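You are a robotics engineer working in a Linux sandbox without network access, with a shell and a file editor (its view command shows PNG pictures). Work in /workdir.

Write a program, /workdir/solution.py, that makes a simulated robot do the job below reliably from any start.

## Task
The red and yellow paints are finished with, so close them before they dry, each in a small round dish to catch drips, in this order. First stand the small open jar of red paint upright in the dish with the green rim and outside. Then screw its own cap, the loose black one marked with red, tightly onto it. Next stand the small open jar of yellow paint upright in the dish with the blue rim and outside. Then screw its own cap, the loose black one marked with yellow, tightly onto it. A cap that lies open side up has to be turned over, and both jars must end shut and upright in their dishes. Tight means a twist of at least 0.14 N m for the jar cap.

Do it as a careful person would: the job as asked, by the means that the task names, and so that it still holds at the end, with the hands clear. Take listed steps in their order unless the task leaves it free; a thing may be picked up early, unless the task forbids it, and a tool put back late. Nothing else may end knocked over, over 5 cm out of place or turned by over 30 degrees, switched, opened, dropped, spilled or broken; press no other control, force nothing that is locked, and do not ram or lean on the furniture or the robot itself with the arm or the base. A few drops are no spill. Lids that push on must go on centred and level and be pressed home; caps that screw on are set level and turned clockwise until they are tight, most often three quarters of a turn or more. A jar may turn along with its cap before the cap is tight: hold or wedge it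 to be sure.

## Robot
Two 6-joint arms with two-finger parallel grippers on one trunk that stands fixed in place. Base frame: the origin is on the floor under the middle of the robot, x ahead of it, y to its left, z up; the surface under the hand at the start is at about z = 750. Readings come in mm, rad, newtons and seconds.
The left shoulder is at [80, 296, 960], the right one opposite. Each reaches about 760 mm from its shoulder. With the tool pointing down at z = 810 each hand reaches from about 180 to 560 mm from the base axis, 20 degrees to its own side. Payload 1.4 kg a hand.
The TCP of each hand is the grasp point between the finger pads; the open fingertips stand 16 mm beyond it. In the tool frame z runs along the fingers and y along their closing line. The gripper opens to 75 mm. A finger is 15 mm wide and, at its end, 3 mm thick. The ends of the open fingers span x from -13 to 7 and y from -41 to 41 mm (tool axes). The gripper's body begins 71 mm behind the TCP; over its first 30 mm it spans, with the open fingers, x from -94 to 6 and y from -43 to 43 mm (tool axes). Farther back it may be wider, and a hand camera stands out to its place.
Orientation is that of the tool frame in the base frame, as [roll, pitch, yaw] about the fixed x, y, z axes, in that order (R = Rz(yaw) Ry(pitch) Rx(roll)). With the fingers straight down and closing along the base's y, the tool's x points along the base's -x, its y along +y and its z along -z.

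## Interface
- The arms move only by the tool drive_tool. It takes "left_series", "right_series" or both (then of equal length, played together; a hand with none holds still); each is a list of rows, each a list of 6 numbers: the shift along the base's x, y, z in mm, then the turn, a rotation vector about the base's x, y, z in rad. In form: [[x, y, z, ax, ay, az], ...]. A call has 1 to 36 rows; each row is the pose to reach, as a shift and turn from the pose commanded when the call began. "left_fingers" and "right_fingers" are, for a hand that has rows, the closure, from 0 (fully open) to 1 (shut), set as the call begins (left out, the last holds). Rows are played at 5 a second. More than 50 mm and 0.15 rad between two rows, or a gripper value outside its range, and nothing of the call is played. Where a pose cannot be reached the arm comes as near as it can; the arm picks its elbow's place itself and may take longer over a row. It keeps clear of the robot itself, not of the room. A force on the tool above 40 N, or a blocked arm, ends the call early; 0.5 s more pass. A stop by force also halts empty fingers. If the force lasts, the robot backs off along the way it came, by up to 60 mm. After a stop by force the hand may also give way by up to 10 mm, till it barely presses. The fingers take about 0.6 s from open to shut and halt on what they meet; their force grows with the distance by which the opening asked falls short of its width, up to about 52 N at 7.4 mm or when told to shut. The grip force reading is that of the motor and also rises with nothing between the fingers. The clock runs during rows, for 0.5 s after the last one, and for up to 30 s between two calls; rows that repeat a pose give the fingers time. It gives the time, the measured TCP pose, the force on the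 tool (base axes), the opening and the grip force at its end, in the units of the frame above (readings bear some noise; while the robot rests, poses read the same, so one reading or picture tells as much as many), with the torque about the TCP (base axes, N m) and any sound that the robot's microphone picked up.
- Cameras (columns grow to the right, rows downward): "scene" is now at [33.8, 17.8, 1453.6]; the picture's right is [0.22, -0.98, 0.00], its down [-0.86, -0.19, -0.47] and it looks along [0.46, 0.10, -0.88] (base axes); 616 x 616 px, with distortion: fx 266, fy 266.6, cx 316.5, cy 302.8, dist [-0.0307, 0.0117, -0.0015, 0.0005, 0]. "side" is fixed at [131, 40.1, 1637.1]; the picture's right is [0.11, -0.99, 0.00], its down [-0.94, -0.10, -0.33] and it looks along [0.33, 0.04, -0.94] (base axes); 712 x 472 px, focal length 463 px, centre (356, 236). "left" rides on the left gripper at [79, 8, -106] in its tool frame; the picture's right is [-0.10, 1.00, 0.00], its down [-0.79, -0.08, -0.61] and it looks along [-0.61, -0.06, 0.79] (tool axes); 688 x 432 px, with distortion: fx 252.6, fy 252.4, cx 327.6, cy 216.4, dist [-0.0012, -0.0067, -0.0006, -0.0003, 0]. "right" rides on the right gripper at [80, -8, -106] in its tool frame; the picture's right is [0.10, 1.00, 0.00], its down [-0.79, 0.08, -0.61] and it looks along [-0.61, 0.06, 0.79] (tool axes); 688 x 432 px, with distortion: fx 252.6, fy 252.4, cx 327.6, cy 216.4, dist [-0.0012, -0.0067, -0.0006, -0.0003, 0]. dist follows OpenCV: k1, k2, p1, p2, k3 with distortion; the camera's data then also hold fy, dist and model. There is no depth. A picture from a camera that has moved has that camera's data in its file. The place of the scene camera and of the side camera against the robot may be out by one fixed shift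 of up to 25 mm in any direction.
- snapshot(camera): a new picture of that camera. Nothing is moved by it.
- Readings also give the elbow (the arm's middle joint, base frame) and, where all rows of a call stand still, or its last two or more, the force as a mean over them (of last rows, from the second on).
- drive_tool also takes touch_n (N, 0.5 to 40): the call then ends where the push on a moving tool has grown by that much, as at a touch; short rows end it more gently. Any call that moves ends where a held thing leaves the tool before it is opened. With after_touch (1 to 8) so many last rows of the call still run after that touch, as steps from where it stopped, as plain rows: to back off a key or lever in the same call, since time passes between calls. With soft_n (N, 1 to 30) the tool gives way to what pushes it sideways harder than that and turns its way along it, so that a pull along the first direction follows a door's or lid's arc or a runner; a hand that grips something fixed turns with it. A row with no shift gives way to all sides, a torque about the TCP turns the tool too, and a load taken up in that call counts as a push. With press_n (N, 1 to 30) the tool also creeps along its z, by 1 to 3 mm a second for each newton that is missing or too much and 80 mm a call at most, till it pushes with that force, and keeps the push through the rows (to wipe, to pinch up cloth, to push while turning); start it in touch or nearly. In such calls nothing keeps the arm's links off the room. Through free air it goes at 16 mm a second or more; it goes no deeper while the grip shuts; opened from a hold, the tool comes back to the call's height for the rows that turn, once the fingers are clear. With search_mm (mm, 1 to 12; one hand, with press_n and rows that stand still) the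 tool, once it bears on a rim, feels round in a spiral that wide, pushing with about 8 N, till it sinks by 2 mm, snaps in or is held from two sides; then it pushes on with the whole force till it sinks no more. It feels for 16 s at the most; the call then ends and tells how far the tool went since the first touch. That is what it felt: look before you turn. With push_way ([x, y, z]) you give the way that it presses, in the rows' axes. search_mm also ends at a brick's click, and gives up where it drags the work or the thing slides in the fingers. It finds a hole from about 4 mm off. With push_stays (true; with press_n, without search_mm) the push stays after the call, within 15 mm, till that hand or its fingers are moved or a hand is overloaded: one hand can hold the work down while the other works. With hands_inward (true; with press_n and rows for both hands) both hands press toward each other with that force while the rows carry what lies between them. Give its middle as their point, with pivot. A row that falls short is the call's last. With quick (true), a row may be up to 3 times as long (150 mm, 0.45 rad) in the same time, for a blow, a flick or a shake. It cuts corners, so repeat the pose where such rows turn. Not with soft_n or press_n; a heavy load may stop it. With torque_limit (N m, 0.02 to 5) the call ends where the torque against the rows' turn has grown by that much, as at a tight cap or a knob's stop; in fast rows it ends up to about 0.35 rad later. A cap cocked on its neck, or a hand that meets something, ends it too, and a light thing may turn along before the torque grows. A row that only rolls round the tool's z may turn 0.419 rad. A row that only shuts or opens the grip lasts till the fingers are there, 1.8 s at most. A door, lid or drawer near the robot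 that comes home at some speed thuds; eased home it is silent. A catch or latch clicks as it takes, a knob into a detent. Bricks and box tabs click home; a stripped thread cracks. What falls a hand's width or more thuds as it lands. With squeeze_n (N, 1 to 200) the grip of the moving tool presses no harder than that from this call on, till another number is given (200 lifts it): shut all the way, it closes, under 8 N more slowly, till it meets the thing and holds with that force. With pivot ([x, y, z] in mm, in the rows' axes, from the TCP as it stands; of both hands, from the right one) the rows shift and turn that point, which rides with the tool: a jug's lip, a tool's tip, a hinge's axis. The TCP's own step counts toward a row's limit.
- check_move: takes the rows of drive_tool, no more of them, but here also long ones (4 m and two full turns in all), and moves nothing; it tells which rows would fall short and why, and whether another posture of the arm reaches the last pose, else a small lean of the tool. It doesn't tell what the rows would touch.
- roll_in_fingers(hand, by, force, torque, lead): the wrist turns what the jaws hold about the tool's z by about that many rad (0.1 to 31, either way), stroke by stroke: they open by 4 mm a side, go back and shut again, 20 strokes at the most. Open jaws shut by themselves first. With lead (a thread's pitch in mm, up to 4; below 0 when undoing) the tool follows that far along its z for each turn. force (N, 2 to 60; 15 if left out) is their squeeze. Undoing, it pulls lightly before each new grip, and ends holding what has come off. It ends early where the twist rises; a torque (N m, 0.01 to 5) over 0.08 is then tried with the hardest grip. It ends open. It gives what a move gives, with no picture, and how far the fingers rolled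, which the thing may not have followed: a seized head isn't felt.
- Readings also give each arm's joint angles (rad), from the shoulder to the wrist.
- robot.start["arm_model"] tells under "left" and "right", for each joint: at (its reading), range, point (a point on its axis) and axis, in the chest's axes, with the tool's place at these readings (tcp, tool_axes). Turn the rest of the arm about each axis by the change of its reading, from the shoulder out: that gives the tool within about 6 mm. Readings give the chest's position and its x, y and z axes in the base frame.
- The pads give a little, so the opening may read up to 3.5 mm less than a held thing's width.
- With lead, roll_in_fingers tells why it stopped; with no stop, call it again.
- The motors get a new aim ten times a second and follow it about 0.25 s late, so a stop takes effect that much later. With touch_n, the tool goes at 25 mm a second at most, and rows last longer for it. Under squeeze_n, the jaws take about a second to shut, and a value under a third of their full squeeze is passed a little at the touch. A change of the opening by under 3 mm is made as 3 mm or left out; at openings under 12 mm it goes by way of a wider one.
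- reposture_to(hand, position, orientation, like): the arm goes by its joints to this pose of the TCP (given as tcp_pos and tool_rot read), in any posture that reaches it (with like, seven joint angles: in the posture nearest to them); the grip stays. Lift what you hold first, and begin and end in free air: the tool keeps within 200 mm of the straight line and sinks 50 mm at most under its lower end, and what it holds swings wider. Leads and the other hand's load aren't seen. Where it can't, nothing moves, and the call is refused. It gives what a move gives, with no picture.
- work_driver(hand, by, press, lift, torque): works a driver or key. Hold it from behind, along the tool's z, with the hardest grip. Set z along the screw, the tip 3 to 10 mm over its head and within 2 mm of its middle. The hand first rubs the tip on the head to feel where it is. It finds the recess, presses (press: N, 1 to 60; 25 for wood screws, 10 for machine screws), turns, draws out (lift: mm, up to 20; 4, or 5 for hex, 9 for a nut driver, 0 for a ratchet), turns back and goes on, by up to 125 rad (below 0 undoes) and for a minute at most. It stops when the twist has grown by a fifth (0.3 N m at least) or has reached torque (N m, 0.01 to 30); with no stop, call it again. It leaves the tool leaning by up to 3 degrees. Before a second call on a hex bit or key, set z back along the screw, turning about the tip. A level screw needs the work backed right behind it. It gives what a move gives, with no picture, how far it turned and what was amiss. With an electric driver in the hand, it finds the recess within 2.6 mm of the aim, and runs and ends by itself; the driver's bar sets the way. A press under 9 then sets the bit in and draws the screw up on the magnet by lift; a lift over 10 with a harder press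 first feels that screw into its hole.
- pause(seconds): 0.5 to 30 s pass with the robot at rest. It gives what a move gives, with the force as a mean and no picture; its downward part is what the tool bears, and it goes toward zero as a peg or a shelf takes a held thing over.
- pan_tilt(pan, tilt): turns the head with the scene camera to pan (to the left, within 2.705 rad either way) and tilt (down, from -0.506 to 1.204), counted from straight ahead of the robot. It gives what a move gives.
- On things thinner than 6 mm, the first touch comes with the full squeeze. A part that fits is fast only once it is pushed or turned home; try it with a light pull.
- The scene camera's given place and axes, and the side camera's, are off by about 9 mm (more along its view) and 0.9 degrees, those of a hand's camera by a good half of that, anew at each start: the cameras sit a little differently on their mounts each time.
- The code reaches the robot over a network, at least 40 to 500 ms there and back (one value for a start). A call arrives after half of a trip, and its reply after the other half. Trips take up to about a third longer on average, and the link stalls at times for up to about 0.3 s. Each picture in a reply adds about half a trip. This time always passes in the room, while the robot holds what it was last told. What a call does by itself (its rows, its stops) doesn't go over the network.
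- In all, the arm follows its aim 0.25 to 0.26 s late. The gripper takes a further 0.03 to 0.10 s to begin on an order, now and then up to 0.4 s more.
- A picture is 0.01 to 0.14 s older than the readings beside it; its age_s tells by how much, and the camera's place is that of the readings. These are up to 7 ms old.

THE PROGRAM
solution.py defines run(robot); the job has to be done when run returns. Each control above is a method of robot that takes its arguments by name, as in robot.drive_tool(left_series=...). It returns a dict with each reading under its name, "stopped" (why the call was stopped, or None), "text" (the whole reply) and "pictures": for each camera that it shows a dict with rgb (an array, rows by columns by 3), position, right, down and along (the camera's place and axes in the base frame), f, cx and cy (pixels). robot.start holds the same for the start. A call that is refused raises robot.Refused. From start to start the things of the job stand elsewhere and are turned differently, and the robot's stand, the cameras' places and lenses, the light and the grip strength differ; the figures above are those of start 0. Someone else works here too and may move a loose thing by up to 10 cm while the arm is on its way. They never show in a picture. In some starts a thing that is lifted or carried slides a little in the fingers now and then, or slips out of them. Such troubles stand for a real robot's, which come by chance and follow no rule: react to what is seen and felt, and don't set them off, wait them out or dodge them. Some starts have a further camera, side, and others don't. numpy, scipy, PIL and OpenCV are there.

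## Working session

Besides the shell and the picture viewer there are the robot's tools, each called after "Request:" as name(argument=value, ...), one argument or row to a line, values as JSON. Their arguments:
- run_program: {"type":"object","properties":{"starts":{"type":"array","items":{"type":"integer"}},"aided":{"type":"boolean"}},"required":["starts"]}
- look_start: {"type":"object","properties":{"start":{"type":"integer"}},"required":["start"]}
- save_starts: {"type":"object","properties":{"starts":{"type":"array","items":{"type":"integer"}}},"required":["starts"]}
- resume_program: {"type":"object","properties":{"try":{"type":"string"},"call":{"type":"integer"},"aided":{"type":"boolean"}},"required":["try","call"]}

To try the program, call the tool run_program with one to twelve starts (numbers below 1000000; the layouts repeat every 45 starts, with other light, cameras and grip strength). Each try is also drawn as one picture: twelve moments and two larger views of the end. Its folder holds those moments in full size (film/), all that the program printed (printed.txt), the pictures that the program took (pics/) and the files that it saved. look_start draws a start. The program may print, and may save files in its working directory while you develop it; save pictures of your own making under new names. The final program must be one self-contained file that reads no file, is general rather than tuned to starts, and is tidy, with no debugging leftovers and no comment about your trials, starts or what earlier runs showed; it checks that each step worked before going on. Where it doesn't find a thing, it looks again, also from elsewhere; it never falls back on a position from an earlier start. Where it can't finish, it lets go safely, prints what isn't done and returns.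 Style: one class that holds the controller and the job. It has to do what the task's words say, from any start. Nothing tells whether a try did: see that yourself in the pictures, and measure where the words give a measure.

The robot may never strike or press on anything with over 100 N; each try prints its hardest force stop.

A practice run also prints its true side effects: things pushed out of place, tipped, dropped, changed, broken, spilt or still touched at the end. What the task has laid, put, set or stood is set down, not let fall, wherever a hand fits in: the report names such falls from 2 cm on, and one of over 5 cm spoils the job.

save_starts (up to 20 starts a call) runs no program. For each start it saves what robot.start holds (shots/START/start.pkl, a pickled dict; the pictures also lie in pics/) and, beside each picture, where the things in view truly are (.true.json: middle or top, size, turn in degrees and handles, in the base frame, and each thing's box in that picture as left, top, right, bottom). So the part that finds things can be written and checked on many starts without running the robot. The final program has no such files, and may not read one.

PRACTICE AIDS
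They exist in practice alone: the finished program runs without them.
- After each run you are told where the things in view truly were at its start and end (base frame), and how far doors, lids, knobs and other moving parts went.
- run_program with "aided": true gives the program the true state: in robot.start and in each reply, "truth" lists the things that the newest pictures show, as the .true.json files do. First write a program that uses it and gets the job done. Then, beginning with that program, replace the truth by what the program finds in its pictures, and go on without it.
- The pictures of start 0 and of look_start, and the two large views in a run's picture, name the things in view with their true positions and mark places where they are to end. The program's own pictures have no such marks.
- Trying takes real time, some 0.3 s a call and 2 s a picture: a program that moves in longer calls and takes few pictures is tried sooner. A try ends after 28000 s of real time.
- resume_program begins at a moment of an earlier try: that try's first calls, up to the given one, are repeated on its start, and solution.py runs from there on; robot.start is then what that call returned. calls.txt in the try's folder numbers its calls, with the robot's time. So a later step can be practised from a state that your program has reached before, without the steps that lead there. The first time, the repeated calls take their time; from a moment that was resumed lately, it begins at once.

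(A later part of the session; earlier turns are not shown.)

View /workdir/v/a.png

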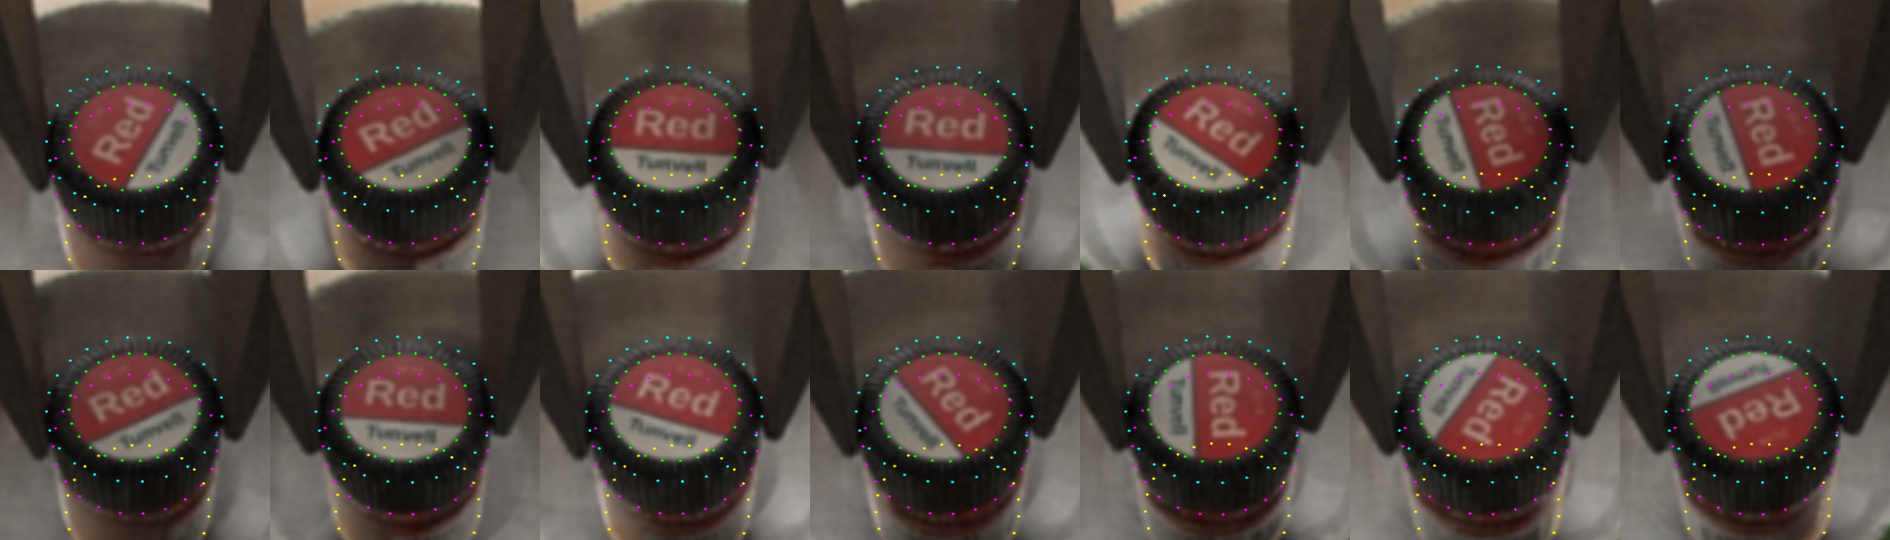

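```bash
cd /workdir; ls; wc -l src/*; cat mk.sh; cat src/a_head.py
```

```text
__pycache__
ba.py
ba0.pkl
ba10.pkl
base.py
blob.py
blob_.py
cr.py
e1.py
e2.py
e3.py
e4.py
feas.py
feas2.py
feas3.py
fing.py
fitk.py
fk2.py
ho.py
kin.py
lab.py
lay.py
lg.sh
mk.sh
mont.py
off1.py
ortho.py
ov.py
pics
pj.py
py
rect.py
runs
shots
solution.py
spots.py
src
start0
t1.py
t10.py
t2.py
t3.py
t4.py
t5.py
t6.py
t7.py
t8.py
t9.py
tips.py
v
vd.py
  333 src/a_head.py
  219 src/b_arm.py
  289 src/c_see.py
  178 src/d_hold.py
   69 src/dev.py
 1088 total
#!/bin/bash
cd /workdir; cat src/[a-f]_*.py src/dev.py $1 > solution.py; python3 -m py_compile solution.py
"""Stand the red and the yellow paint jar in their dishes and screw their caps on.

Lengths are in mm, angles in rad unless a name says degrees, all in the base frame.
The arms' readings are corrected with the paint spots on the table, which the
hand cameras map at the start and use as landmarks from then on.
"""
from types import SimpleNamespace

import cv2
import numpy as np
from scipy import ndimage
from scipy.optimize import least_squares
from scipy.spatial.transform import Rotation

PAINTS = (("red", "green"), ("yellow", "blue"))     # paint and the colour of its dish
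SIDE = {"left": 1.0, "right": -1.0}
JOINTS = [0, 1, 3, 4, 5, 6]
UP = np.array([0.0, 0.0, 1.0])

TABLE = 750.0
JAR_R, JAR_H, NECK_R, MOUTH_R, SHOULDER_H = 16.0, 36.0, 14.2, 12.0, 26.0
CAP_R, CAP_H, LABEL_R = 15.7, 11.7, 12.5
DISH_R, DISH_H, DISH_FLOOR = 42.0, 30.0, 8.0

SIZES = {"jar": (JAR_R, JAR_H + 3), "cap": (CAP_R, CAP_H), "dish": (DISH_R, DISH_H)}
TIP_HEIGHT = {"jar": 11.0, "cap": 2.0}              # of the fingertips over the foot of what they hold

OPEN, AJAR = 75.0, 46.0
HOVER = 70.0
GRIP = np.array([0.0, 0.0, 9.0])                    # a held thing's axis runs through this point of the tool
FINGER_MARK = np.array([6.6, 38.5, 8.3])            # where an open finger looks 10 px wide
PLAY = np.array([3.0, 14.0, 7.0, 5.0, 4.0, 4.0]) * 1e-3      # lag of each joint by friction
STIFFNESS = np.array([70.0, 75.0, 75.0, 14.0, 10.0, 5.0])     # N m a rad
STEP = np.array([1.2, 1.5, 2.0, 2.5, 2.5, 6.0]) * 1e-3        # least joint move worth asking for

# x, y (towards the hand's own side), z, heading and lean in degrees
SURVEY = ((330, 200, 950, 0, 0), (400, 160, 890, 45, 0), (380, 120, 900, -70, 0),
          (450, 70, 900, -60, 30), (560, 40, 890, -5, 40), (540, 130, 900, -20, 25))
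PARK = (230, 400, 980, 0, 0)
POSTURES = {"down": (0.4, 0.8, 1.6, 0.4, 1.57, 0.0), "give": (0.2, 1.1, 1.2, 1.0, 0.55, 1.4),
            "take": (0.45, 1.0, 1.75, -0.9, 0.7, 1.35)}


class Setback(Exception):
    """A step did not work out; it may be tried again."""


# ---------------------------------------------------------------- geometry

def turn(vector):
    return Rotation.from_rotvec(vector).as_matrix()


def turn_between(to, start):
    return Rotation.from_matrix(to @ start.T).as_rotvec()


def unit(v):
    return v / np.linalg.norm(v, axis=-1, keepdims=True)


def wrap(angle):
    return (angle + np.pi) % (2 * np.pi) - np.pi


def ramp(x, zero, one):
    return np.clip((x - zero) / (one - zero), 0, 1)


def tool_turn(heading, lean=0.0):
    """Fingers down, then leaning towards the heading, with the camera behind them."""
    return turn(heading * UP) @ turn([0, -lean, 0]) @ np.diag([-1.0, 1.0, -1.0])


def grip_pose(foot, heading, lean, tip_height):
    """The tool's pose for holding an upright thing that stands on this foot."""
    R = tool_turn(heading, lean)
    return foot + (tip_height + 7 * (np.sin(lean) + np.cos(lean))) * UP - R @ GRIP, R


def ring(radius, height, first=0, last=345, count=24):
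    a = np.radians(np.linspace(first, last, count))
    return np.c_[radius * np.cos(a), radius * np.sin(a), np.full(count, float(height))]


def finger_points(width):
    """Points on the outside of both fingers, in the tool frame."""
    points = []
    for z, back, thick in ((16, -8, 2), (8, -16, 3.5), (0, -24, 5), (-8, -32, 7), (-16, -40, 9),
                           (-28, -56, 15), (-42, -86, 26)):
        points += [[x, side * (width / 2 + t), z] for x in np.linspace(7, back, 4)
                   for t in (0, thick) for side in (1, -1)]
    return np.array(points)


def hand_points(width, camera):
    """Points on the outside of the whole hand, in the tool frame."""
    half = max(45, width / 2 + 28)
    body = [[x, y, z] for x in (7, -44, -94) for y in (-half, 0, half) for z in (-50, -75)]
    stalk = [[x, camera[1], -110] for x in (0, 20, 40, 60)]
    lens = [84, camera[1], -110] + 16 * np.r_[np.eye(3), -np.eye(3)]
    wrist = [ring(r, z, 0, 315, 8) + [-44, 0, 0] for r, z in ((30, -130), (45, -180), (45, -250))]
    return np.vstack([finger_points(width), body, stalk, lens, *wrist])


def clearance(points, posts):
    """The distance from each point to the nearest of some upright posts (x, y, radius, top)."""
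    beside = np.linalg.norm(points[:, None, :2] - posts[:, :2], axis=2) - posts[:, 2]
    return np.maximum(beside, points[:, None, 2] - posts[:, 3]).min(1, initial=np.inf)


# ---------------------------------------------------------------- pictures

def make_view(camera, picture):
    axes = np.array([picture["right"], picture["down"], picture["along"]]).T
    matrix = np.array([[picture["f"], 0, picture["cx"]],
                       [0, picture.get("fy", picture["f"]), picture["cy"]], [0, 0, 1.0]])
    rgb = picture["rgb"].astype(np.float32)
    return SimpleNamespace(camera=camera, rgb=cv2.GaussianBlur(rgb, (0, 0), 0.6), matrix=matrix,
                           dist=np.array(picture.get("dist", np.zeros(5)), float),
                           p=np.array(picture["position"], float),
                           R=Rotation.from_matrix(axes).as_matrix(),
                           free=np.ones(rgb.shape[:2], np.float32), maps=None, joints=None)


def project(view, points):
    c = (points - view.p) @ view.R
    depth = np.maximum(c[..., 2], 1e-3)
    x, y = c[..., 0] / depth, c[..., 1] / depth
    k1, k2, p1, p2, k3 = view.dist
    r2 = np.minimum(x * x + y * y, 3.5)
    gain = 1 + r2 * (k1 + r2 * (k2 + r2 * k3))
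    x, y = (x * gain + 2 * p1 * x * y + p2 * (r2 + 2 * x * x),
            y * gain + 2 * p2 * x * y + p1 * (r2 + 2 * y * y))
    m = view.matrix
    return np.stack([m[0, 2] + m[0, 0] * x, m[1, 2] + m[1, 1] * y], -1)


def sample(image, pixels):
    """The image at pixels of shape (rows, columns, 2); zero outside of it."""
    pixels = np.clip(pixels, -9, 9999).astype(np.float32)
    return cv2.remap(image, pixels[..., 0], pixels[..., 1], cv2.INTER_LINEAR)


def table_grid(step, xs=(150, 850), ys=(-480, 480)):
    x, y = np.meshgrid(np.arange(*xs, step), np.arange(*ys, step), indexing="ij")
    return np.dstack([x, y, np.full(x.shape, TABLE)])


def log_colour(rgb):
    """Red over green, green over blue and brightness, as logarithms."""
    log = np.log(rgb + 8)
    return np.stack([log[..., 0] - log[..., 1], log[..., 1] - log[..., 2], log.mean(-1)], -1)


def colour_maps(view):
    """How much each pixel looks like each colour, judged against the table's wood."""
    if view.maps is not None:
        return view.maps
    colour = log_colour(view.rgb)
    pixels = project(view, table_grid(8.0))
    top = sample(colour, pixels)[sample(view.free, pixels) > 0.99]
    top = top[top[:, 2] > 4.3]
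    wood = np.array([0.17, 0.25, 5.1])
    if len(top) > 50:
        warmth = top[:, 0] + top[:, 1]
        wood = np.median(top[warmth >= np.percentile(warmth, 45)], axis=0)
    a, b, light = np.moveaxis(colour - (wood - [0.17, 0.26, 0]).astype(np.float32), -1, 0)
    hue, strength = np.arctan2(b, a), np.hypot(a, b)

    def tint(middle, half, least):
        return ramp(np.abs(wrap(hue - middle)), half + 0.12, half) * ramp(strength, least, 1.5 * least)

    dark = ramp(light, -0.55, -1.05)
    off_wood = np.hypot(a - 0.55 * np.clip(0.55 * a + 0.84 * b, 0, 0.4),
                        b - 0.84 * np.clip(0.55 * a + 0.84 * b, 0, 0.4))
    maps = {"red": tint(0.03, 0.3, 0.35), "yellow": tint(1.42, 0.22, 0.38),
            "green": tint(2.6, 0.6, 0.1), "blue": tint(-2.1, 0.7, 0.06),
            "dark": dark, "black": dark * ramp(strength, 0.6, 0.4),
            "pale": ramp(strength, 0.26, 0.16) * (1 - dark),
            "wood": tint(0.98, 0.25, 0.15) * ramp(strength, 0.6, 0.5) * ramp(light, -0.8, -0.5),
            "thing": np.maximum(dark, ramp(off_wood, 0.08, 0.18))}
    view.maps = {name: m.astype(np.float32) for name, m in maps.items()}
    return view.maps


def find_spots(view):
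    """The paint spots in a view: their rays in the camera's axes, and their hues."""
    grid = table_grid(1.0, (120, 900), (-520, 520))
    pixels, way = project(view, grid), grid - view.p
    depth, drop = way @ view.R[:, 2], view.p[2] - TABLE
    usable = ((sample(view.free, pixels) > 0.99) & (depth > 10)
              & (depth ** 2 < 6 * view.matrix[0, 0] * drop) & (np.linalg.norm(way, axis=2) < 4.5 * drop))
    usable = cv2.erode(usable.astype(np.uint8), np.ones((25, 25)), borderValue=0) > 0
    colour = cv2.GaussianBlur(log_colour(sample(view.rgb, pixels)) * np.float32([1, 0.6, 0.25]), (0, 0), 1.5)
    ground = cv2.medianBlur(cv2.medianBlur(colour[::3, ::3].copy(), 5)[::2, ::2].copy(), 5)
    ground = cv2.warpAffine(cv2.GaussianBlur(ground, (0, 0), 0.6), np.float32([[6, 0, 0], [0, 6, 0]]),
                            colour.shape[1::-1], borderMode=cv2.BORDER_REPLICATE)
    odd = colour - ground
    size, chroma = np.linalg.norm(odd, axis=2), np.linalg.norm(odd[..., :2], axis=2)
    peaks = ((chroma == cv2.dilate(chroma, np.ones((9, 9)))) & (chroma > 0.03) & (chroma < 0.45)
             & usable & (ground[..., 2] > 1.0))
    across = np.mgrid[-12:13, -12:13]
    places, hues = [], []
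    for i, j in zip(*np.nonzero(peaks)):
        patch, peak = np.s_[i - 12:i + 13, j - 12:j + 13], chroma[i, j]
        share = odd[patch][..., :2] @ odd[i, j, :2] / peak ** 2
        labels = ndimage.label(share > 0.5)[0]
        spot = labels == labels[12, 12]
        if np.hypot(*across)[spot].max() > 11.5 or spot.sum() < 8:
            continue
        around = ndimage.binary_dilation(spot, iterations=7) & ~ndimage.binary_dilation(spot, iterations=4)
        if (np.percentile(size[patch][around], 85) > min(0.035, 0.55 * peak)
                or size[patch][spot].max() > 2 * peak + 0.02):
            continue
        weight = np.minimum(share - 0.5, 0.3) * spot
        places.append(grid[i, j] + [*((across * weight).sum((1, 2)) / weight.sum()), 0])
        hues.append(np.arctan2(odd[i, j, 1], odd[i, j, 0]))
    return unit(np.reshape(places, (-1, 3)) - view.p) @ view.R, np.array(hues)


def finger_mark(grey, guess):
    """The pixel in the middle of a dark fingertip where it is 10 px wide, or None."""
    u, v = np.round(guess).astype(int)
    patch = grey[v - 30:v + 35, u - 32:u + 33]
    labels = ndimage.label(patch < 0.5 * (np.percentile(patch, 3) + np.median(patch[:20])))[0]
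    if not labels[-1].any():
        return None
    finger = labels == np.bincount(labels[-1][labels[-1] > 0]).argmax()
    slope, cuts = np.gradient(patch, axis=1), []
    for row, line in enumerate(finger):
        columns = np.nonzero(line)[0]
        if 6 <= len(columns) <= 15 and columns[0] > 3 and columns[-1] < len(line) - 4:
            edges = []
            for first, sign in ((columns[0] - 2, -1), (columns[-1] - 1, 1)):
                k = first + np.argmax(sign * slope[row, first:first + 4])
                a, b, c = sign * slope[row, k - 1:k + 2]
                edges.append(k + 0.5 * (a - c) / min(a - 2 * b + c, -1e-6))
            cuts.append([row, edges[1] - edges[0], np.mean(edges)])
    if len(cuts) < 6:
        return None
    rows, widths, middles = np.array(cuts).T
    taper = np.polyfit(rows, widths, 1)
    if not 0.5 < taper[0] < 1.2 or np.std(widths - np.polyval(taper, rows)) > 0.5:
        return None
    row = (10 - taper[1]) / taper[0]
    return np.array([np.polyval(np.polyfit(rows, middles, 1), row) + u - 32, row + v - 30])


def probe(view, name, feet, points):
    """Mean of a colour map at points about each foot, whose x axis faces the camera.

    It is nan where most of the points are hidden or out of the picture.
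    """
    ahead = unit((view.p - feet) * [1, 1, 0] + [1e-6, 0, 0])
    axes = np.stack([ahead, np.cross(UP, ahead), np.broadcast_to(UP, ahead.shape)], 1)
    pixels = project(view, feet[:, None] + points @ axes)
    free = sample(view.free, pixels)
    mean = (sample(colour_maps(view)[name], pixels) * free).sum(1) / np.maximum(free.sum(1), 1e-6)
    return np.where(free.mean(1) > 0.6, mean, np.nan)


def likeness(view, kind, colour, feet):
    """From 0 to 1: how much the view looks as if such a thing stood on each foot."""
    def share(name, *rings):
        return probe(view, name, feet, np.vstack(rings))

    if kind == "jar":
        rim = share(colour, ring(13, JAR_H), ring(10.5, JAR_H, 90, 270, 9), ring(14, JAR_H - 4, -60, 60, 7))
        beyond = share(colour, ring(18, JAR_H, 90, 270, 13))
        return rim * (1 - 0.8 * beyond) * (1 - share("black", ring(15, JAR_H - 9, -60, 60, 9)))
    if kind == "cap":
        wall = share("dark", ring(14.5, CAP_H), *(ring(CAP_R, h, -60, 60, 9) for h in (3, 7)))
        beyond = share("dark", ring(19.5, CAP_H, 90, 270, 13), ring(21, 0, -70, 70, 9))
        top = share(colour, ring(3, CAP_H, 0, 300, 6), ring(7, CAP_H, 0, 330, 12), ring(10, CAP_H))
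        black = share("black", ring(CAP_R, 6, -60, 60, 9))
        return wall * (1 - 0.8 * beyond) * ramp(top, 0.03, 0.3) * ramp(black, 0.1, 0.5)
    inside = share("pale", ring(37, DISH_H), ring(31, DISH_H))
    return inside * (1 - share("pale", ring(46, DISH_H, 70, 290, 20), ring(47, 4, -60, 60, 9)))


def joint_likeness(views, kind, colour, feet):
    """The likeness over all the views that show each foot."""
    scores = np.array([likeness(view, kind, colour, feet) for view in views])
    return np.nansum(scores, axis=0) / np.maximum(np.isfinite(scores).sum(0), 1)


def circle_edges(view, centre, axis, arcs):
    """Points and tangents of arcs (radius, height, first, last) about an axis; 0 degrees faces the camera."""
    side = unit(np.cross(axis, view.p - centre))
    axes = np.array([np.cross(side, axis), side, axis])
    points = np.vstack([ring(r, h, a, b, int((b - a) / 6) + 1) for r, h, a, b in arcs])
    return points @ axes, np.cross(UP, points) @ axes


def fit_edges(view, centre, points, tangents, ways, reach, darker=None):
    """Slide a contour about a centre along the given ways till it lies on the picture's edges.

    darker is +1 or -1 for each point if its inner or outer side is known to be the darker.
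    Returns the centre and the share of the contour that lies on an edge.
    """
    pixels = project(view, centre + points)
    along = unit(project(view, centre + points + 0.01 * tangents) - pixels)
    normals = np.c_[along[:, 1], -along[:, 0]]
    outward = project(view, centre + 1.05 * points) - pixels
    normals *= np.where((normals * outward).sum(1) < 0, -0.9, 0.9)[:, None]
    free = sample(view.free, pixels[None])[0]
    ways = np.array(ways, float)
    for span in (reach, reach / 4, reach / 16):
        steps = np.stack(np.meshgrid(*[np.linspace(-span, span, 13)] * len(ways)), -1).reshape(-1, len(ways))
        centres = centre + steps @ ways
        pixels = project(view, centres[:, None] + points)
        change = sample(view.rgb, pixels + normals) - sample(view.rgb, pixels - normals)
        edge = np.linalg.norm(change, axis=2) if darker is None else np.maximum(change.sum(2) * darker, 0) / 1.7
        scores = (np.sqrt(edge + 4) * free).sum(1)
        centre = centres[scores.argmax()]
    return centre, ((edge[scores.argmax()] > 15) * free).sum() / len(free)


def sharpen(view, kind, foot):
    """The exact foot of a thing that stands near the given one."""
    level = np.eye(3)[:2]
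    if kind == "jar":
        arcs = [(MOUTH_R, 0, 0, 354), (NECK_R, 0, 90, 270)]
        top = foot + JAR_H * UP
        return fit_edges(view, top, *circle_edges(view, top, UP, arcs), level, 3)[0] - JAR_H * UP
    if kind == "cap":
        arcs = [(CAP_R, CAP_H / 2, 85, 275), (CAP_R, -CAP_H / 2, -85, 85)]
        middle = foot + CAP_H / 2 * UP
        return fit_edges(view, middle, *circle_edges(view, middle, UP, arcs), level, 3, 1)[0] - CAP_H / 2 * UP
    top = foot + DISH_H * UP
    arcs = [(DISH_R - 1.5, 0, 0, 354), (DISH_R, 0, 90, 270)]
    return fit_edges(view, top, *circle_edges(view, top, UP, arcs), level, 4)[0] - DISH_H * UP
```

```bash
cd /workdir; cat src/b_arm.py
```

```text
class PaintCloser:
    """The controller of both arms and the job that they do."""

    def __init__(self, robot):
        self.robot = robot
        self.reading = robot.start
        self.arms = {hand: self.make_arm(hand) for hand in SIDE}
        self.spots, self.hues = np.zeros((0, 3)), np.zeros(0)
        self.lift = 0.0             # how much higher the arms stand over the table than they are told to
        self.scene_pose = None
        self.things = {}            # (kind, colour): the middle of its foot
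        self.clutter = np.zeros((0, 4))

    # ------------------------------------------------------------ the arms' model

    def make_arm(self, hand):
        start = self.robot.start
        model, chest = start["arm_model"][hand], np.array(start["chest position"])
        p, R = self.read_pose(hand)
        camera = make_view(hand, start["pictures"][hand])
        told = ((camera.p - p) @ R, R.T @ camera.R)
        at = np.array(model["at"])[JOINTS]
        return SimpleNamespace(
            at=at, limits=np.array(model["range"])[JOINTS], points=np.array(model["point"])[JOINTS] + chest,
            axes=unit(np.array(model["axis"])[JOINTS]), tcp=np.array(model["tcp"]) + chest,
            tool=Rotation.from_matrix(np.array(model["tool_axes"]).T).as_matrix(),
            told_mount=told, mount=told, zero=np.zeros(6), fixes=[], fix_weights=None,
            joints=at.copy(), aim=at.copy(), aim_pose=(p, R), lag=np.array([-PLAY, PLAY]),
            strain=np.zeros(6), width=OPEN, load=None)

    def read_pose(self, hand):
        return (np.array(self.reading[hand + "_tcp_pos"]),
                Rotation.from_euler("xyz", self.reading[hand + "_tool_rot"]).as_matrix())

    def chain(self, hand, joints):
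        """The tool's place, axes and Jacobian by the arm's plain model."""
        arm = self.arms[hand]
        R, shift, points, axes = np.eye(3), np.zeros(3), [], []
        for point, axis, step in zip(arm.points, arm.axes, turn(arm.axes * (joints - arm.at)[:, None])):
            points.append(R @ point + shift)
            axes.append(R @ axis)
            shift, R = shift + R @ (point - step @ point), R @ step
        p = R @ arm.tcp + shift
        return p, R @ arm.tool, np.vstack([np.cross(axes, p - points).T, np.transpose(axes)])

    def true_chain(self, hand, joints):
        """The same with the joints' true zeros and what the cameras found at postures like this."""
        arm = self.arms[hand]
        p, R, jacobian = self.chain(hand, joints + arm.zero)
        p = p + self.lift * UP
        if arm.fixes:
            fix = self.kinship(joints[None], np.array([f[0] for f in arm.fixes]))[0] @ arm.fix_weights
            p, R = p + fix[:3], turn(fix[3:]) @ R
        return p, R, jacobian

    @staticmethod
    def kinship(a, b):
        gap = (((a[:, None] - b) * [1, 1, 1, 0.7, 0.7, 0.4]) ** 2).sum(2)
        return np.exp(-gap / 0.5) + 0.3 * np.exp(-gap / 0.02)

    def add_fix(self, hand, joints, p, R):
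        """Remember where the tool truly was at these joint readings; older finds count less."""
        arm = self.arms[hand]
        model_p, model_R, _ = self.chain(hand, joints + arm.zero)
        arm.fixes.append((joints, np.r_[p - model_p - self.lift * UP, turn_between(R, model_R)]))
        postures, errors = (np.array(column) for column in zip(*arm.fixes))
        doubt = np.r_[np.full(len(postures) - 1, 0.2), 0.02]
        arm.fix_weights = np.linalg.solve(self.kinship(postures, postures) + np.diag(doubt), errors)

    def solve(self, hand, p, R, joints, chain=None):
        """The joint readings for a pose of the tool, near the given ones; None if it is out of reach."""
        limits, scale = self.arms[hand].limits, np.array([1, 1, 1, 200, 200, 200])
        for _ in range(40):
            at_p, at_R, jacobian = (chain or self.true_chain)(hand, joints)
            error = np.r_[p - at_p, turn_between(R, at_R)] * scale
            if np.linalg.norm(error) < 0.03:
                return joints
            jacobian = jacobian * scale[:, None]
            step = np.linalg.solve(jacobian.T @ jacobian + 20 * np.eye(6), jacobian.T @ error)
            joints = joints + step * min(1, 0.4 / np.abs(step).max())
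            if chain is None:
                joints = np.clip(joints, limits[:, 0] + 0.04, limits[:, 1] - 0.04)
        return None

    def posture(self, hand, p, R, like="down"):
        """The joint readings for a pose, elbow up, and the room that they leave; None if out of reach."""
        joints = self.solve(hand, p, R, np.array(POSTURES[like]))
        if joints is None:
            return None, 0.0
        limits = self.arms[hand].limits
        return joints, min((joints - limits[:, 0]).min(), (limits[:, 1] - joints).min(), joints[2] - 0.4)

    def pose(self, hand):
        return self.true_chain(hand, self.arms[hand].joints)[:2]

    def heading_to(self, hand, p):
        """The heading of a place as seen from the hand's shoulder."""
        way = p - self.arms[hand].points[0]
        return np.arctan2(way[1], way[0])

    # ------------------------------------------------------------ moving

    def pace(self, hand, start, end):
        """How many rows at full speed a short way between two postures takes."""
        (start_p, start_R, _), (p, R, _) = self.chain(hand, start), self.chain(hand, end)
        return max(np.linalg.norm(p - start_p) / 32, np.linalg.norm(turn_between(R, start_R)) / 0.1)

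    def send(self, hand, aims, **options):
        """Play joint aims as rows and take up the readings."""
        arm = self.arms[hand]
        aims = [a + share * (b - a) for a, b in zip([arm.aim] + aims, aims)
                for share in np.linspace(0, 1, 2 + int(0.75 * self.pace(hand, a, b)))[1:]]
        for first in range(0, len(aims), 36):
            poses = [self.chain(hand, aim)[:2] for aim in aims[first:first + 36]]
            rows = [[*map(float, p - arm.aim_pose[0]), *map(float, turn_between(R, arm.aim_pose[1]))]
                    for p, R in poses]
            self.reading = self.robot.drive_tool(**{hand + "_series": rows}, **options)
            arm.aim, arm.aim_pose = aims[first:first + 36][-1], poses[-1]
            arm.width = self.reading[hand + "_width"]
            rough = np.array(self.reading[hand + "_joint angles"])[JOINTS]
            exact = self.solve(hand, *self.read_pose(hand), rough, self.chain)
            arm.joints = rough if exact is None else exact
            if self.reading["stopped"]:
                arm.aim, arm.aim_pose, arm.strain = arm.joints, self.read_pose(hand), np.zeros(6)
                raise Setback(f"the {hand} arm {self.reading['stopped']}")

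    def follow(self, hand, path, push=0.0, learn=True):
        """Lead the joints along a path, ahead of it by their friction and by what a push downwards needs."""
        arm = self.arms[hand]
        expected, lead, aims = arm.joints, arm.aim - arm.strain, []
        way = np.zeros(6)
        for joints in path:
            moves = np.abs(joints - expected) > STEP
            way = np.where(moves, np.sign(joints - expected), way)
            lead = np.where(moves | (way * (joints - expected) > 0), joints + np.where(way > 0, arm.lag[1], arm.lag[0]), lead)
            expected = np.where(moves, joints, expected)
            arm.strain = -push / 1000 * self.true_chain(hand, joints)[2][2] / STIFFNESS
            aims.append(lead + arm.strain)
        self.send(hand, aims + aims[-1:])
        if learn:
            for k, sign in enumerate((-1, 1)):
                lag = sign * np.clip(sign * (arm.aim - arm.joints), -0.5 * PLAY, 3 * PLAY)
                arm.lag[k] += 0.4 * (way == sign) * (lag - arm.lag[k])

    @staticmethod
    def eased(length):
        """Shares of a way of so many rows at full speed, with a gentle start and end."""
        count = int(np.ceil(length + min(3, 2 * np.sqrt(length)) + 1e-6))
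        speed = np.minimum(np.minimum(np.arange(1, count + 1), np.arange(count, 0, -1)), 4)
        return np.cumsum(speed) / speed.sum()

    def line(self, hand, p, R, speed):
        """The joints' path for a straight way of the tool, at so many mm a row."""
        joints = self.arms[hand].joints
        start_p, start_R = self.pose(hand)
        swing, path = turn_between(R, start_R), []
        for share in self.eased(max(np.linalg.norm(p - start_p), 300 * np.linalg.norm(swing)) / speed):
            joints = self.solve(hand, start_p + share * (p - start_p), turn(share * swing) @ start_R, joints)
            if joints is None:
                raise Setback(f"the {hand} arm cannot reach along its way")
            path.append(joints)
        return path

    def move(self, hand, p, R=None, speed=25.0, within=None):
        """Move the tool straight to a true pose; with within, correct till it is that near."""
        R = self.pose(hand)[1] if R is None else R
        self.follow(hand, self.line(hand, p, R, speed))
        for _ in range(6 if within else 0):
            at_p, at_R = self.pose(hand)
            if np.linalg.norm(at_p - p) < within and np.linalg.norm(turn_between(R, at_R)) < 0.01 * within:
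                break
            self.follow(hand, self.line(hand, p, R, speed))

    def swing(self, hand, joints):
        """Go to a posture with all joints moving evenly."""
        start = self.arms[hand].joints
        stops = np.linspace(start, joints, 11)
        pace = max(self.pace(hand, a, b) for a, b in zip(stops, stops[1:]))
        self.follow(hand, [start + share * (joints - start) for share in self.eased(10 * pace)])

    def travel(self, hand, p, R, like="down"):
        """Go to a pose in free air, by way of higher ones if something stands between."""
        goal = self.posture(hand, p, R, like)[0]
        if goal is None:
            raise Setback(f"the {hand} arm cannot reach {np.round(p)}")
        start, (start_p, start_R) = self.arms[hand].joints, self.pose(hand)
        body, posts = self.hand_points(hand), self.posts()

        def room(joints):
            at_p, at_R, _ = self.true_chain(hand, joints)
            points = at_p + body @ at_R.T
            return min(clearance(points, posts).min(), points[:, 2].min() - TABLE)

        needed = min(25, room(start) - 3, room(goal) - 3)
        for rise in (0, 30, 60, 100):
            stops = [self.solve(hand, start_p + rise * UP, start_R, start), self.solve(hand, p + rise * UP, R, goal)]
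            stops = [own if stop is None else stop for stop, own in zip(stops, (start, goal))]
            if all(room(stops[0] + share * (stops[1] - stops[0])) > needed for share in np.linspace(0, 1, 20)):
                break
        for joints in stops + [goal]:
            if np.abs(joints - self.arms[hand].joints).max() > 0.03:
                self.swing(hand, joints)

    def go_to(self, hand, station):
        x, y, z, heading, lean = station
        self.travel(hand, np.array([x, SIDE[hand] * y, z], float),
                    tool_turn(SIDE[hand] * np.radians(heading), np.radians(lean)))

    def grip(self, hand, width, force=200):
        """Set the fingers' opening; at 0 they shut with this force. Returns the opening that they reach."""
        rows = 8 if width == 0 else 3
        self.send(hand, [self.arms[hand].aim] * rows, squeeze_n=force, **{hand + "_fingers": 1 - width / OPEN})
        return self.arms[hand].width

    def hand_points(self, hand, width=None):
        arm = self.arms[hand]
        return hand_points(arm.width if width is None else width, arm.mount[0])
```

```bash
cd /workdir; cat src/c_see.py
```

```text
    # ------------------------------------------------------------ where the cameras are

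    def take(self, camera):
        """A new picture, with its camera placed by the arm's model or as it was mapped."""
        view = make_view(camera, self.robot.snapshot(camera=camera)["pictures"][camera])
        if camera not in SIDE:
            if self.scene_pose:
                view.p, view.R = self.scene_pose
            return view
        arm = self.arms[camera]
        R = view.R @ arm.told_mount[1].T
        joints = self.solve(camera, view.p - R @ arm.told_mount[0], R, arm.joints, self.chain)
        view.joints = arm.joints = arm.joints if joints is None else joints
        view.p, view.R = self.camera_pose(camera, view.joints)
        self.hide_fingers(view, arm.width)
        return view

    def camera_pose(self, hand, joints):
        p, R, _ = self.true_chain(hand, joints)
        place, axes = self.arms[hand].mount
        return p + R @ place, R @ axes

    def tool_view(self, view):
        """The same picture with its camera placed in the tool frame."""
        place, axes = self.arms[view.camera].mount
        return SimpleNamespace(**{**vars(view), "p": place, "R": axes})

    def hide_fingers(self, view, width):
        own, fingers = self.tool_view(view), finger_points(width)
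        hidden = np.zeros(view.free.shape, np.uint8)
        for side in (1, -1):
            pixels = project(own, fingers[side * fingers[:, 1] >= 0])
            cv2.fillConvexPoly(hidden, cv2.convexHull(np.round(pixels).astype(np.int32)), 1)
        hidden[int(project(own, np.array([7.0, 0, -45]))[1]):] = 1
        view.free = 1 - cv2.dilate(hidden, np.ones((5, 5))).astype(np.float32)

    def pair_spots(self, view, p, R, tolerance):
        """Which of a view's spots are which landmarks, if its camera is at this pose."""
        if not len(view.rays) or not len(self.spots):
            return np.zeros(0, int), np.zeros(0, int)
        gaps = np.linalg.norm(view.rays[:, None] - unit(self.spots - p) @ R, axis=2)
        gaps += np.abs(wrap(view.hues[:, None] - self.hues)) > 0.6
        own = np.nonzero(gaps.min(1) < tolerance)[0]
        return own, gaps.argmin(1)[own]

    def fit_camera(self, view, R, tolerances, doubt):
        """Fit a camera's pose to the landmarks, from the axes R on; doubt is that of the view's own pose.

        Returns the pose and how many spots agree with it.
        """
        x = np.r_[0, 0, 0, turn_between(R, view.R)]
        pivot = view.p + 130 * view.R[:, 2]

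        def pose(x):
            return pivot + x[:3] + turn(x[3:]) @ (view.p - pivot), turn(x[3:]) @ view.R

        def errors(x):
            p, R = pose(x)
            reach = np.linalg.norm(self.spots[known] - p, axis=1, keepdims=True)
            miss = ((self.spots[known] - p) / reach @ R - view.rays[own]) / np.hypot(0.001, 0.2 / reach)
            return np.r_[(miss / (1 + (miss ** 2).sum(1, keepdims=True) / 4) ** 0.35).ravel(),
                         x / np.repeat(doubt, 3)]

        x[:3] = (turn(x[3:]) - np.eye(3)) @ (pivot - view.p)
        for tolerance in tolerances:
            own, known = self.pair_spots(view, *pose(x), tolerance)
            x = least_squares(errors, x, x_scale=np.repeat([1, 0.005], 3), method="lm").x
        return *pose(x), len(self.pair_spots(view, *pose(x), 0.008)[0])

    def match_roughly(self, view):
        """Place a camera whose pose may be off by many degrees; True if enough spots agree."""
        seen, known = view.rays @ view.R.T, unit(self.spots - view.p)
        own, other = np.nonzero((np.linalg.norm(seen[:, None] - known, axis=2) < 0.28)
                                & (np.abs(wrap(view.hues[:, None] - self.hues)) < 0.5))
        seen, known = seen[own], known[other]
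        guesses = [turn(b * spin) @ turn(np.cross(a, b)) for a, b in zip(seen, known)
                   for spin in np.arange(-0.15, 0.16, 0.03)]
        guesses.sort(key=lambda g: -np.exp(-((seen @ g.T - known) ** 2).sum(1) / 0.02 ** 2).sum())
        fits = [self.fit_camera(view, g @ view.R, (0.035, 0.025, 0.015, 0.01), (20, 0.08)) for g in guesses[:8]]
        p, R, count = max(fits, key=lambda fit: fit[2], default=(None, None, 0))
        if count >= 7:
            view.p, view.R = p, R
        return count >= 7

    def add_spots(self, view):
        new = np.setdiff1d(np.arange(len(view.rays)), self.pair_spots(view, view.p, view.R, 0.025)[0])
        ways = view.rays[new] @ view.R.T
        self.spots = np.r_[self.spots, view.p + ways * (TABLE - view.p[2]) / ways[:, 2:]]
        self.hues = np.r_[self.hues, view.hues[new]]

    def find_mount(self, hand, views):
        """Place a hand's camera against its open fingertips."""
        own = self.tool_view(views[0])
        marks = FINGER_MARK * np.array([[1, 1, 1], [1, -1, 1]])
        for level in (70, 50, 100):
            grey = np.percentile([view.rgb.mean(2) for view in views], level, axis=0)
            pixels = [finger_mark(grey, guess) for guess in project(own, marks)]
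            if all(pixel is not None for pixel in pixels):
                shift = least_squares(lambda d: (project(own, marks - d) - pixels).ravel(), np.zeros(3)).x
                self.arms[hand].mount = (own.p + shift, own.R)
                return
        raise Setback(f"the {hand} camera does not show its fingertips clearly")

    def adjust(self, views, tolerance):
        """Fit the cameras, the landmarks, the joints' zeros and the cameras' tilts to each other."""
        pairs = [self.pair_spots(view, view.p, view.R, tolerance) for view in views]
        counts = np.bincount(np.concatenate([known for _, known in pairs]), minlength=len(self.spots))
        first_spot = 6 * len(views)
        first_arm = {"left": first_spot + 2 * len(counts), "right": first_spot + 2 * len(counts) + 9}
        size = first_arm["right"] + 10
        for _ in range(6):
            normal, slope = 1e-4 * np.eye(size), np.zeros(size)

            def add(error, columns, jacobian, doubt):
                error, jacobian = error / doubt, jacobian / np.reshape(doubt, (-1, 1))
                normal[np.ix_(columns, columns)] += jacobian.T @ jacobian
                slope[columns] += jacobian.T @ error

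            for k, (view, (own, known)) in enumerate(zip(views, pairs)):
                columns = list(range(6 * k, 6 * k + 6))
                for ray, j in zip(view.rays[own] @ view.R.T, known):
                    reach = np.linalg.norm(self.spots[j] - view.p)
                    way = (self.spots[j] - view.p) / reach
                    across = (np.eye(3) - np.outer(way, way)) / reach
                    add(way - ray, columns + [first_spot + 2 * j, first_spot + 2 * j + 1],
                        np.c_[-across, np.cross(np.eye(3), ray).T * -1, across[:, :2]],
                        np.hypot(0.001, np.linalg.norm(way - ray) / 1.5))
                if view.camera not in SIDE:
                    add(np.r_[view.p - view.told[0], turn_between(view.R, view.told[1])], columns,
                        np.eye(6), np.repeat([25, 0.03], 3))
                    continue
                arm, first = self.arms[view.camera], first_arm[view.camera]
                p, R = self.camera_pose(view.camera, view.joints)
                tcp, _, jacobian = self.true_chain(view.camera, view.joints)
                jacobian[:3] += np.cross(jacobian[3:].T, p - tcp).T
                tilt = np.r_[np.cross(R.T, p - tcp).T, R]
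                add(np.r_[view.p - p, turn_between(view.R, R)], columns + list(range(first, first + 9)) + [size - 1],
                    np.c_[np.eye(6), -jacobian, -tilt, -np.eye(6)[2]], np.repeat([1.2, 0.005], 3))
            for hand, first in first_arm.items():
                arm = self.arms[hand]
                add(np.r_[arm.zero, turn_between(arm.told_mount[1].T, arm.mount[1].T)], list(range(first, first + 9)),
                    np.eye(9), np.array([0.02, 0.02, 0.02, 0.06, 0.06, 0.06, 0.008, 0.008, 0.008]))
            add(np.array([self.lift]), [size - 1], np.eye(1), 5.0)

            step = -np.linalg.solve(normal, slope)
            for view, change in zip(views, step[:first_spot].reshape(-1, 6)):
                view.p, view.R = view.p + change[:3], turn(change[3:]) @ view.R
            self.spots[:, :2] += step[first_spot:first_arm["left"]].reshape(-1, 2)
            self.lift += step[-1]
            for hand, first in first_arm.items():
                arm = self.arms[hand]
                tilt = turn(arm.mount[1] @ step[first + 6:first + 9])
                anchor = FINGER_MARK * [1, 0, 1]
                arm.zero = arm.zero + step[first:first + 6]
                arm.mount = (anchor + tilt @ (arm.mount[0] - anchor), tilt @ arm.mount[1])
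        self.spots, self.hues = self.spots[counts >= 2], self.hues[counts >= 2]

    def note_fix(self, view):
        place, axes = self.arms[view.camera].mount
        R = view.R @ axes.T
        self.add_fix(view.camera, view.joints, view.p - R @ place, R)

    def map_table(self, scene, hand_views):
        """Map the table's spots and calibrate both arms by them; returns the views that were placed."""
        for hand, views in hand_views.items():
            self.find_mount(hand, views)
            for view in views:
                self.hide_fingers(view, OPEN)
        views = [scene] + [view for views in hand_views.values() for view in views]
        for view in views:
            view.told = (view.p, view.R)
            view.rays, view.hues = find_spots(view)
        self.add_spots(scene)
        placed = [scene]
        for view in 2 * views[1:]:
            if not any(view is other for other in placed) and self.match_roughly(view):
                self.add_spots(view)
                placed.append(view)
        if any(sum(view.camera == hand for view in placed) < 3 for hand in SIDE):
            raise Setback("the hand cameras find too few landmarks on the table")
        self.adjust(placed, 0.02)
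        for view in placed:
            view.rays, view.hues = find_spots(view)
            self.add_spots(view)
        self.adjust(placed, 0.012)
        self.adjust(placed, 0.006)
        self.scene_pose = (scene.p, scene.R)
        for view in placed[1:]:
            self.note_fix(view)
        return placed

    def survey(self):
        """Look over the table with all cameras; the arms end parked."""
        for hand in SIDE:
            self.go_to(hand, PARK)
        self.robot.pan_tilt(pan=0.0, tilt=1.05)
        scene, hand_views = self.take("scene"), {hand: [] for hand in SIDE}
        for hand, views in hand_views.items():
            for station in SURVEY:
                self.go_to(hand, station)
                views.append(self.take(hand))
            self.go_to(hand, PARK)
        return self.map_table(scene, hand_views)

    def look(self, hand):
        """A picture of a hand's camera, placed by the landmarks; it also corrects the arm's model."""
        view = self.take(hand)
        view.rays, view.hues = find_spots(view)
        p, R, view.agree = self.fit_camera(view, view.R, (0.035, 0.02, 0.01), (1.5, 0.008))
        if view.agree >= 3:
            view.p, view.R = p, R
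            self.note_fix(view)
        return view

    # ------------------------------------------------------------ where the things are

    @staticmethod
    def scan(views, kind, colour, xs, ys, height=TABLE, step=2.0):
        """The feet in a range, and how much the views look as if such a thing stood on each."""
        feet = table_grid(step, xs, ys).reshape(-1, 3) + (height - TABLE) * UP
        parts = np.array_split(feet, len(feet) // 5000 + 1)
        return feet, np.concatenate([joint_likeness(views, kind, colour, part) for part in parts])

    def find_near(self, view, kind, colour, foot, reach=12):
        """The exact foot of a thing near the given one, or None if the view does not show it there."""
        feet, scores = self.scan([view], kind, colour, foot[0] + np.array([-reach, reach + 1]),
                                 foot[1] + np.array([-reach, reach + 1]), foot[2], 1.0)
        if scores.max() < 0.45:
            return None
        return sharpen(view, kind, feet[scores > 0.95 * scores.max()].mean(0))

    def find_anywhere(self, views, kind, colour):
        """The foot of a thing wherever it is on the table, or None."""
        feet, scores = self.scan(views, kind, colour, (190, 780), (-360, 360), step=4.0 if kind == "dish" else 3.0)
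        found = []
        while scores.max() > 0.3 and len(found) < 4:
            foot = feet[scores.argmax()]
            scores[np.linalg.norm(feet - foot, axis=1) < (60 if kind == "dish" else 20)] = 0
            near, close = self.scan(views, kind, colour, foot[0] + np.array([-5, 6]), foot[1] + np.array([-5, 6]), step=1.0)
            foot, score = near[close > 0.97 * close.max()].mean(0), close.max()
            if kind == "dish":
                score *= self.dish_colour(views, colour, foot)
            found.append((score, foot))
        score, foot = max(found, key=lambda item: item[0], default=(0, None))
        return foot if score > 0.35 else None

    @staticmethod
    def dish_colour(views, colour, foot):
        """From 0 to 1: how clearly the dish at this foot has a rim and an outside of this colour."""
        outside = np.vstack([ring(DISH_R - 0.5, DISH_H), ring(DISH_R - 1, DISH_H - 4, -70, 70, 12),
                             ring(DISH_R - 3, DISH_H - 9, -70, 70, 12)])
        shares = {name: np.nan_to_num([probe(view, name, foot[None], outside)[0] for view in views]).max()
                  for _, name in PAINTS}
        return ramp(shares[colour], 0, 0.08) * shares[colour] / (sum(shares.values()) + 1e-6)

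    def map_clutter(self, views):
        """Thin posts wherever no view sees through to the table, other than at the things of the job."""
        grid = table_grid(4.0, (230, 800), (-450, 450))

        def filled(height):
            shown, clear = 0, 0
            for view in views:
                pixels = project(view, grid + height * UP)
                seen = sample(view.free, pixels) > 0.99
                thing = sample(cv2.dilate(colour_maps(view)["thing"], np.ones((3, 3))), pixels)
                shown, clear = shown + seen, clear + (seen & (thing < 0.4))
            cells = ndimage.binary_closing((shown >= 3) & (clear <= 0.15 * shown), np.ones((3, 3)))
            return ndimage.binary_opening(cells, np.ones((3, 3)))

        low, tall = filled(9), filled(29)
        tops = np.maximum(low * CAP_H, (tall | low & ndimage.binary_dilation(tall, iterations=4)) * (JAR_H + 3))
        for (kind, _), foot in self.things.items():
            tops[np.linalg.norm(grid - foot, axis=2) < SIZES[kind][0] + (15 if kind == "dish" else 4)] = 0
        self.clutter = np.c_[grid[tops > 0][:, :2], np.full((tops > 0).sum(), 1.5), TABLE + tops[tops > 0]]

    def posts(self, *but):
        """All that stands on the table as posts (x, y, radius, top), but for the given things."""
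        own = [[*foot[:2], SIZES[name[0]][0], foot[2] + SIZES[name[0]][1]]
               for name, foot in self.things.items() if name not in but]
        return np.r_[self.clutter, np.reshape(own, (-1, 4))]

    def take_stock(self, views):
        for paint, dish in PAINTS:
            for name in (("jar", paint), ("cap", paint), ("dish", dish)):
                foot = self.find_anywhere(views, *name)
                if foot is not None:
                    self.things[name] = foot
        self.map_clutter(views)
```

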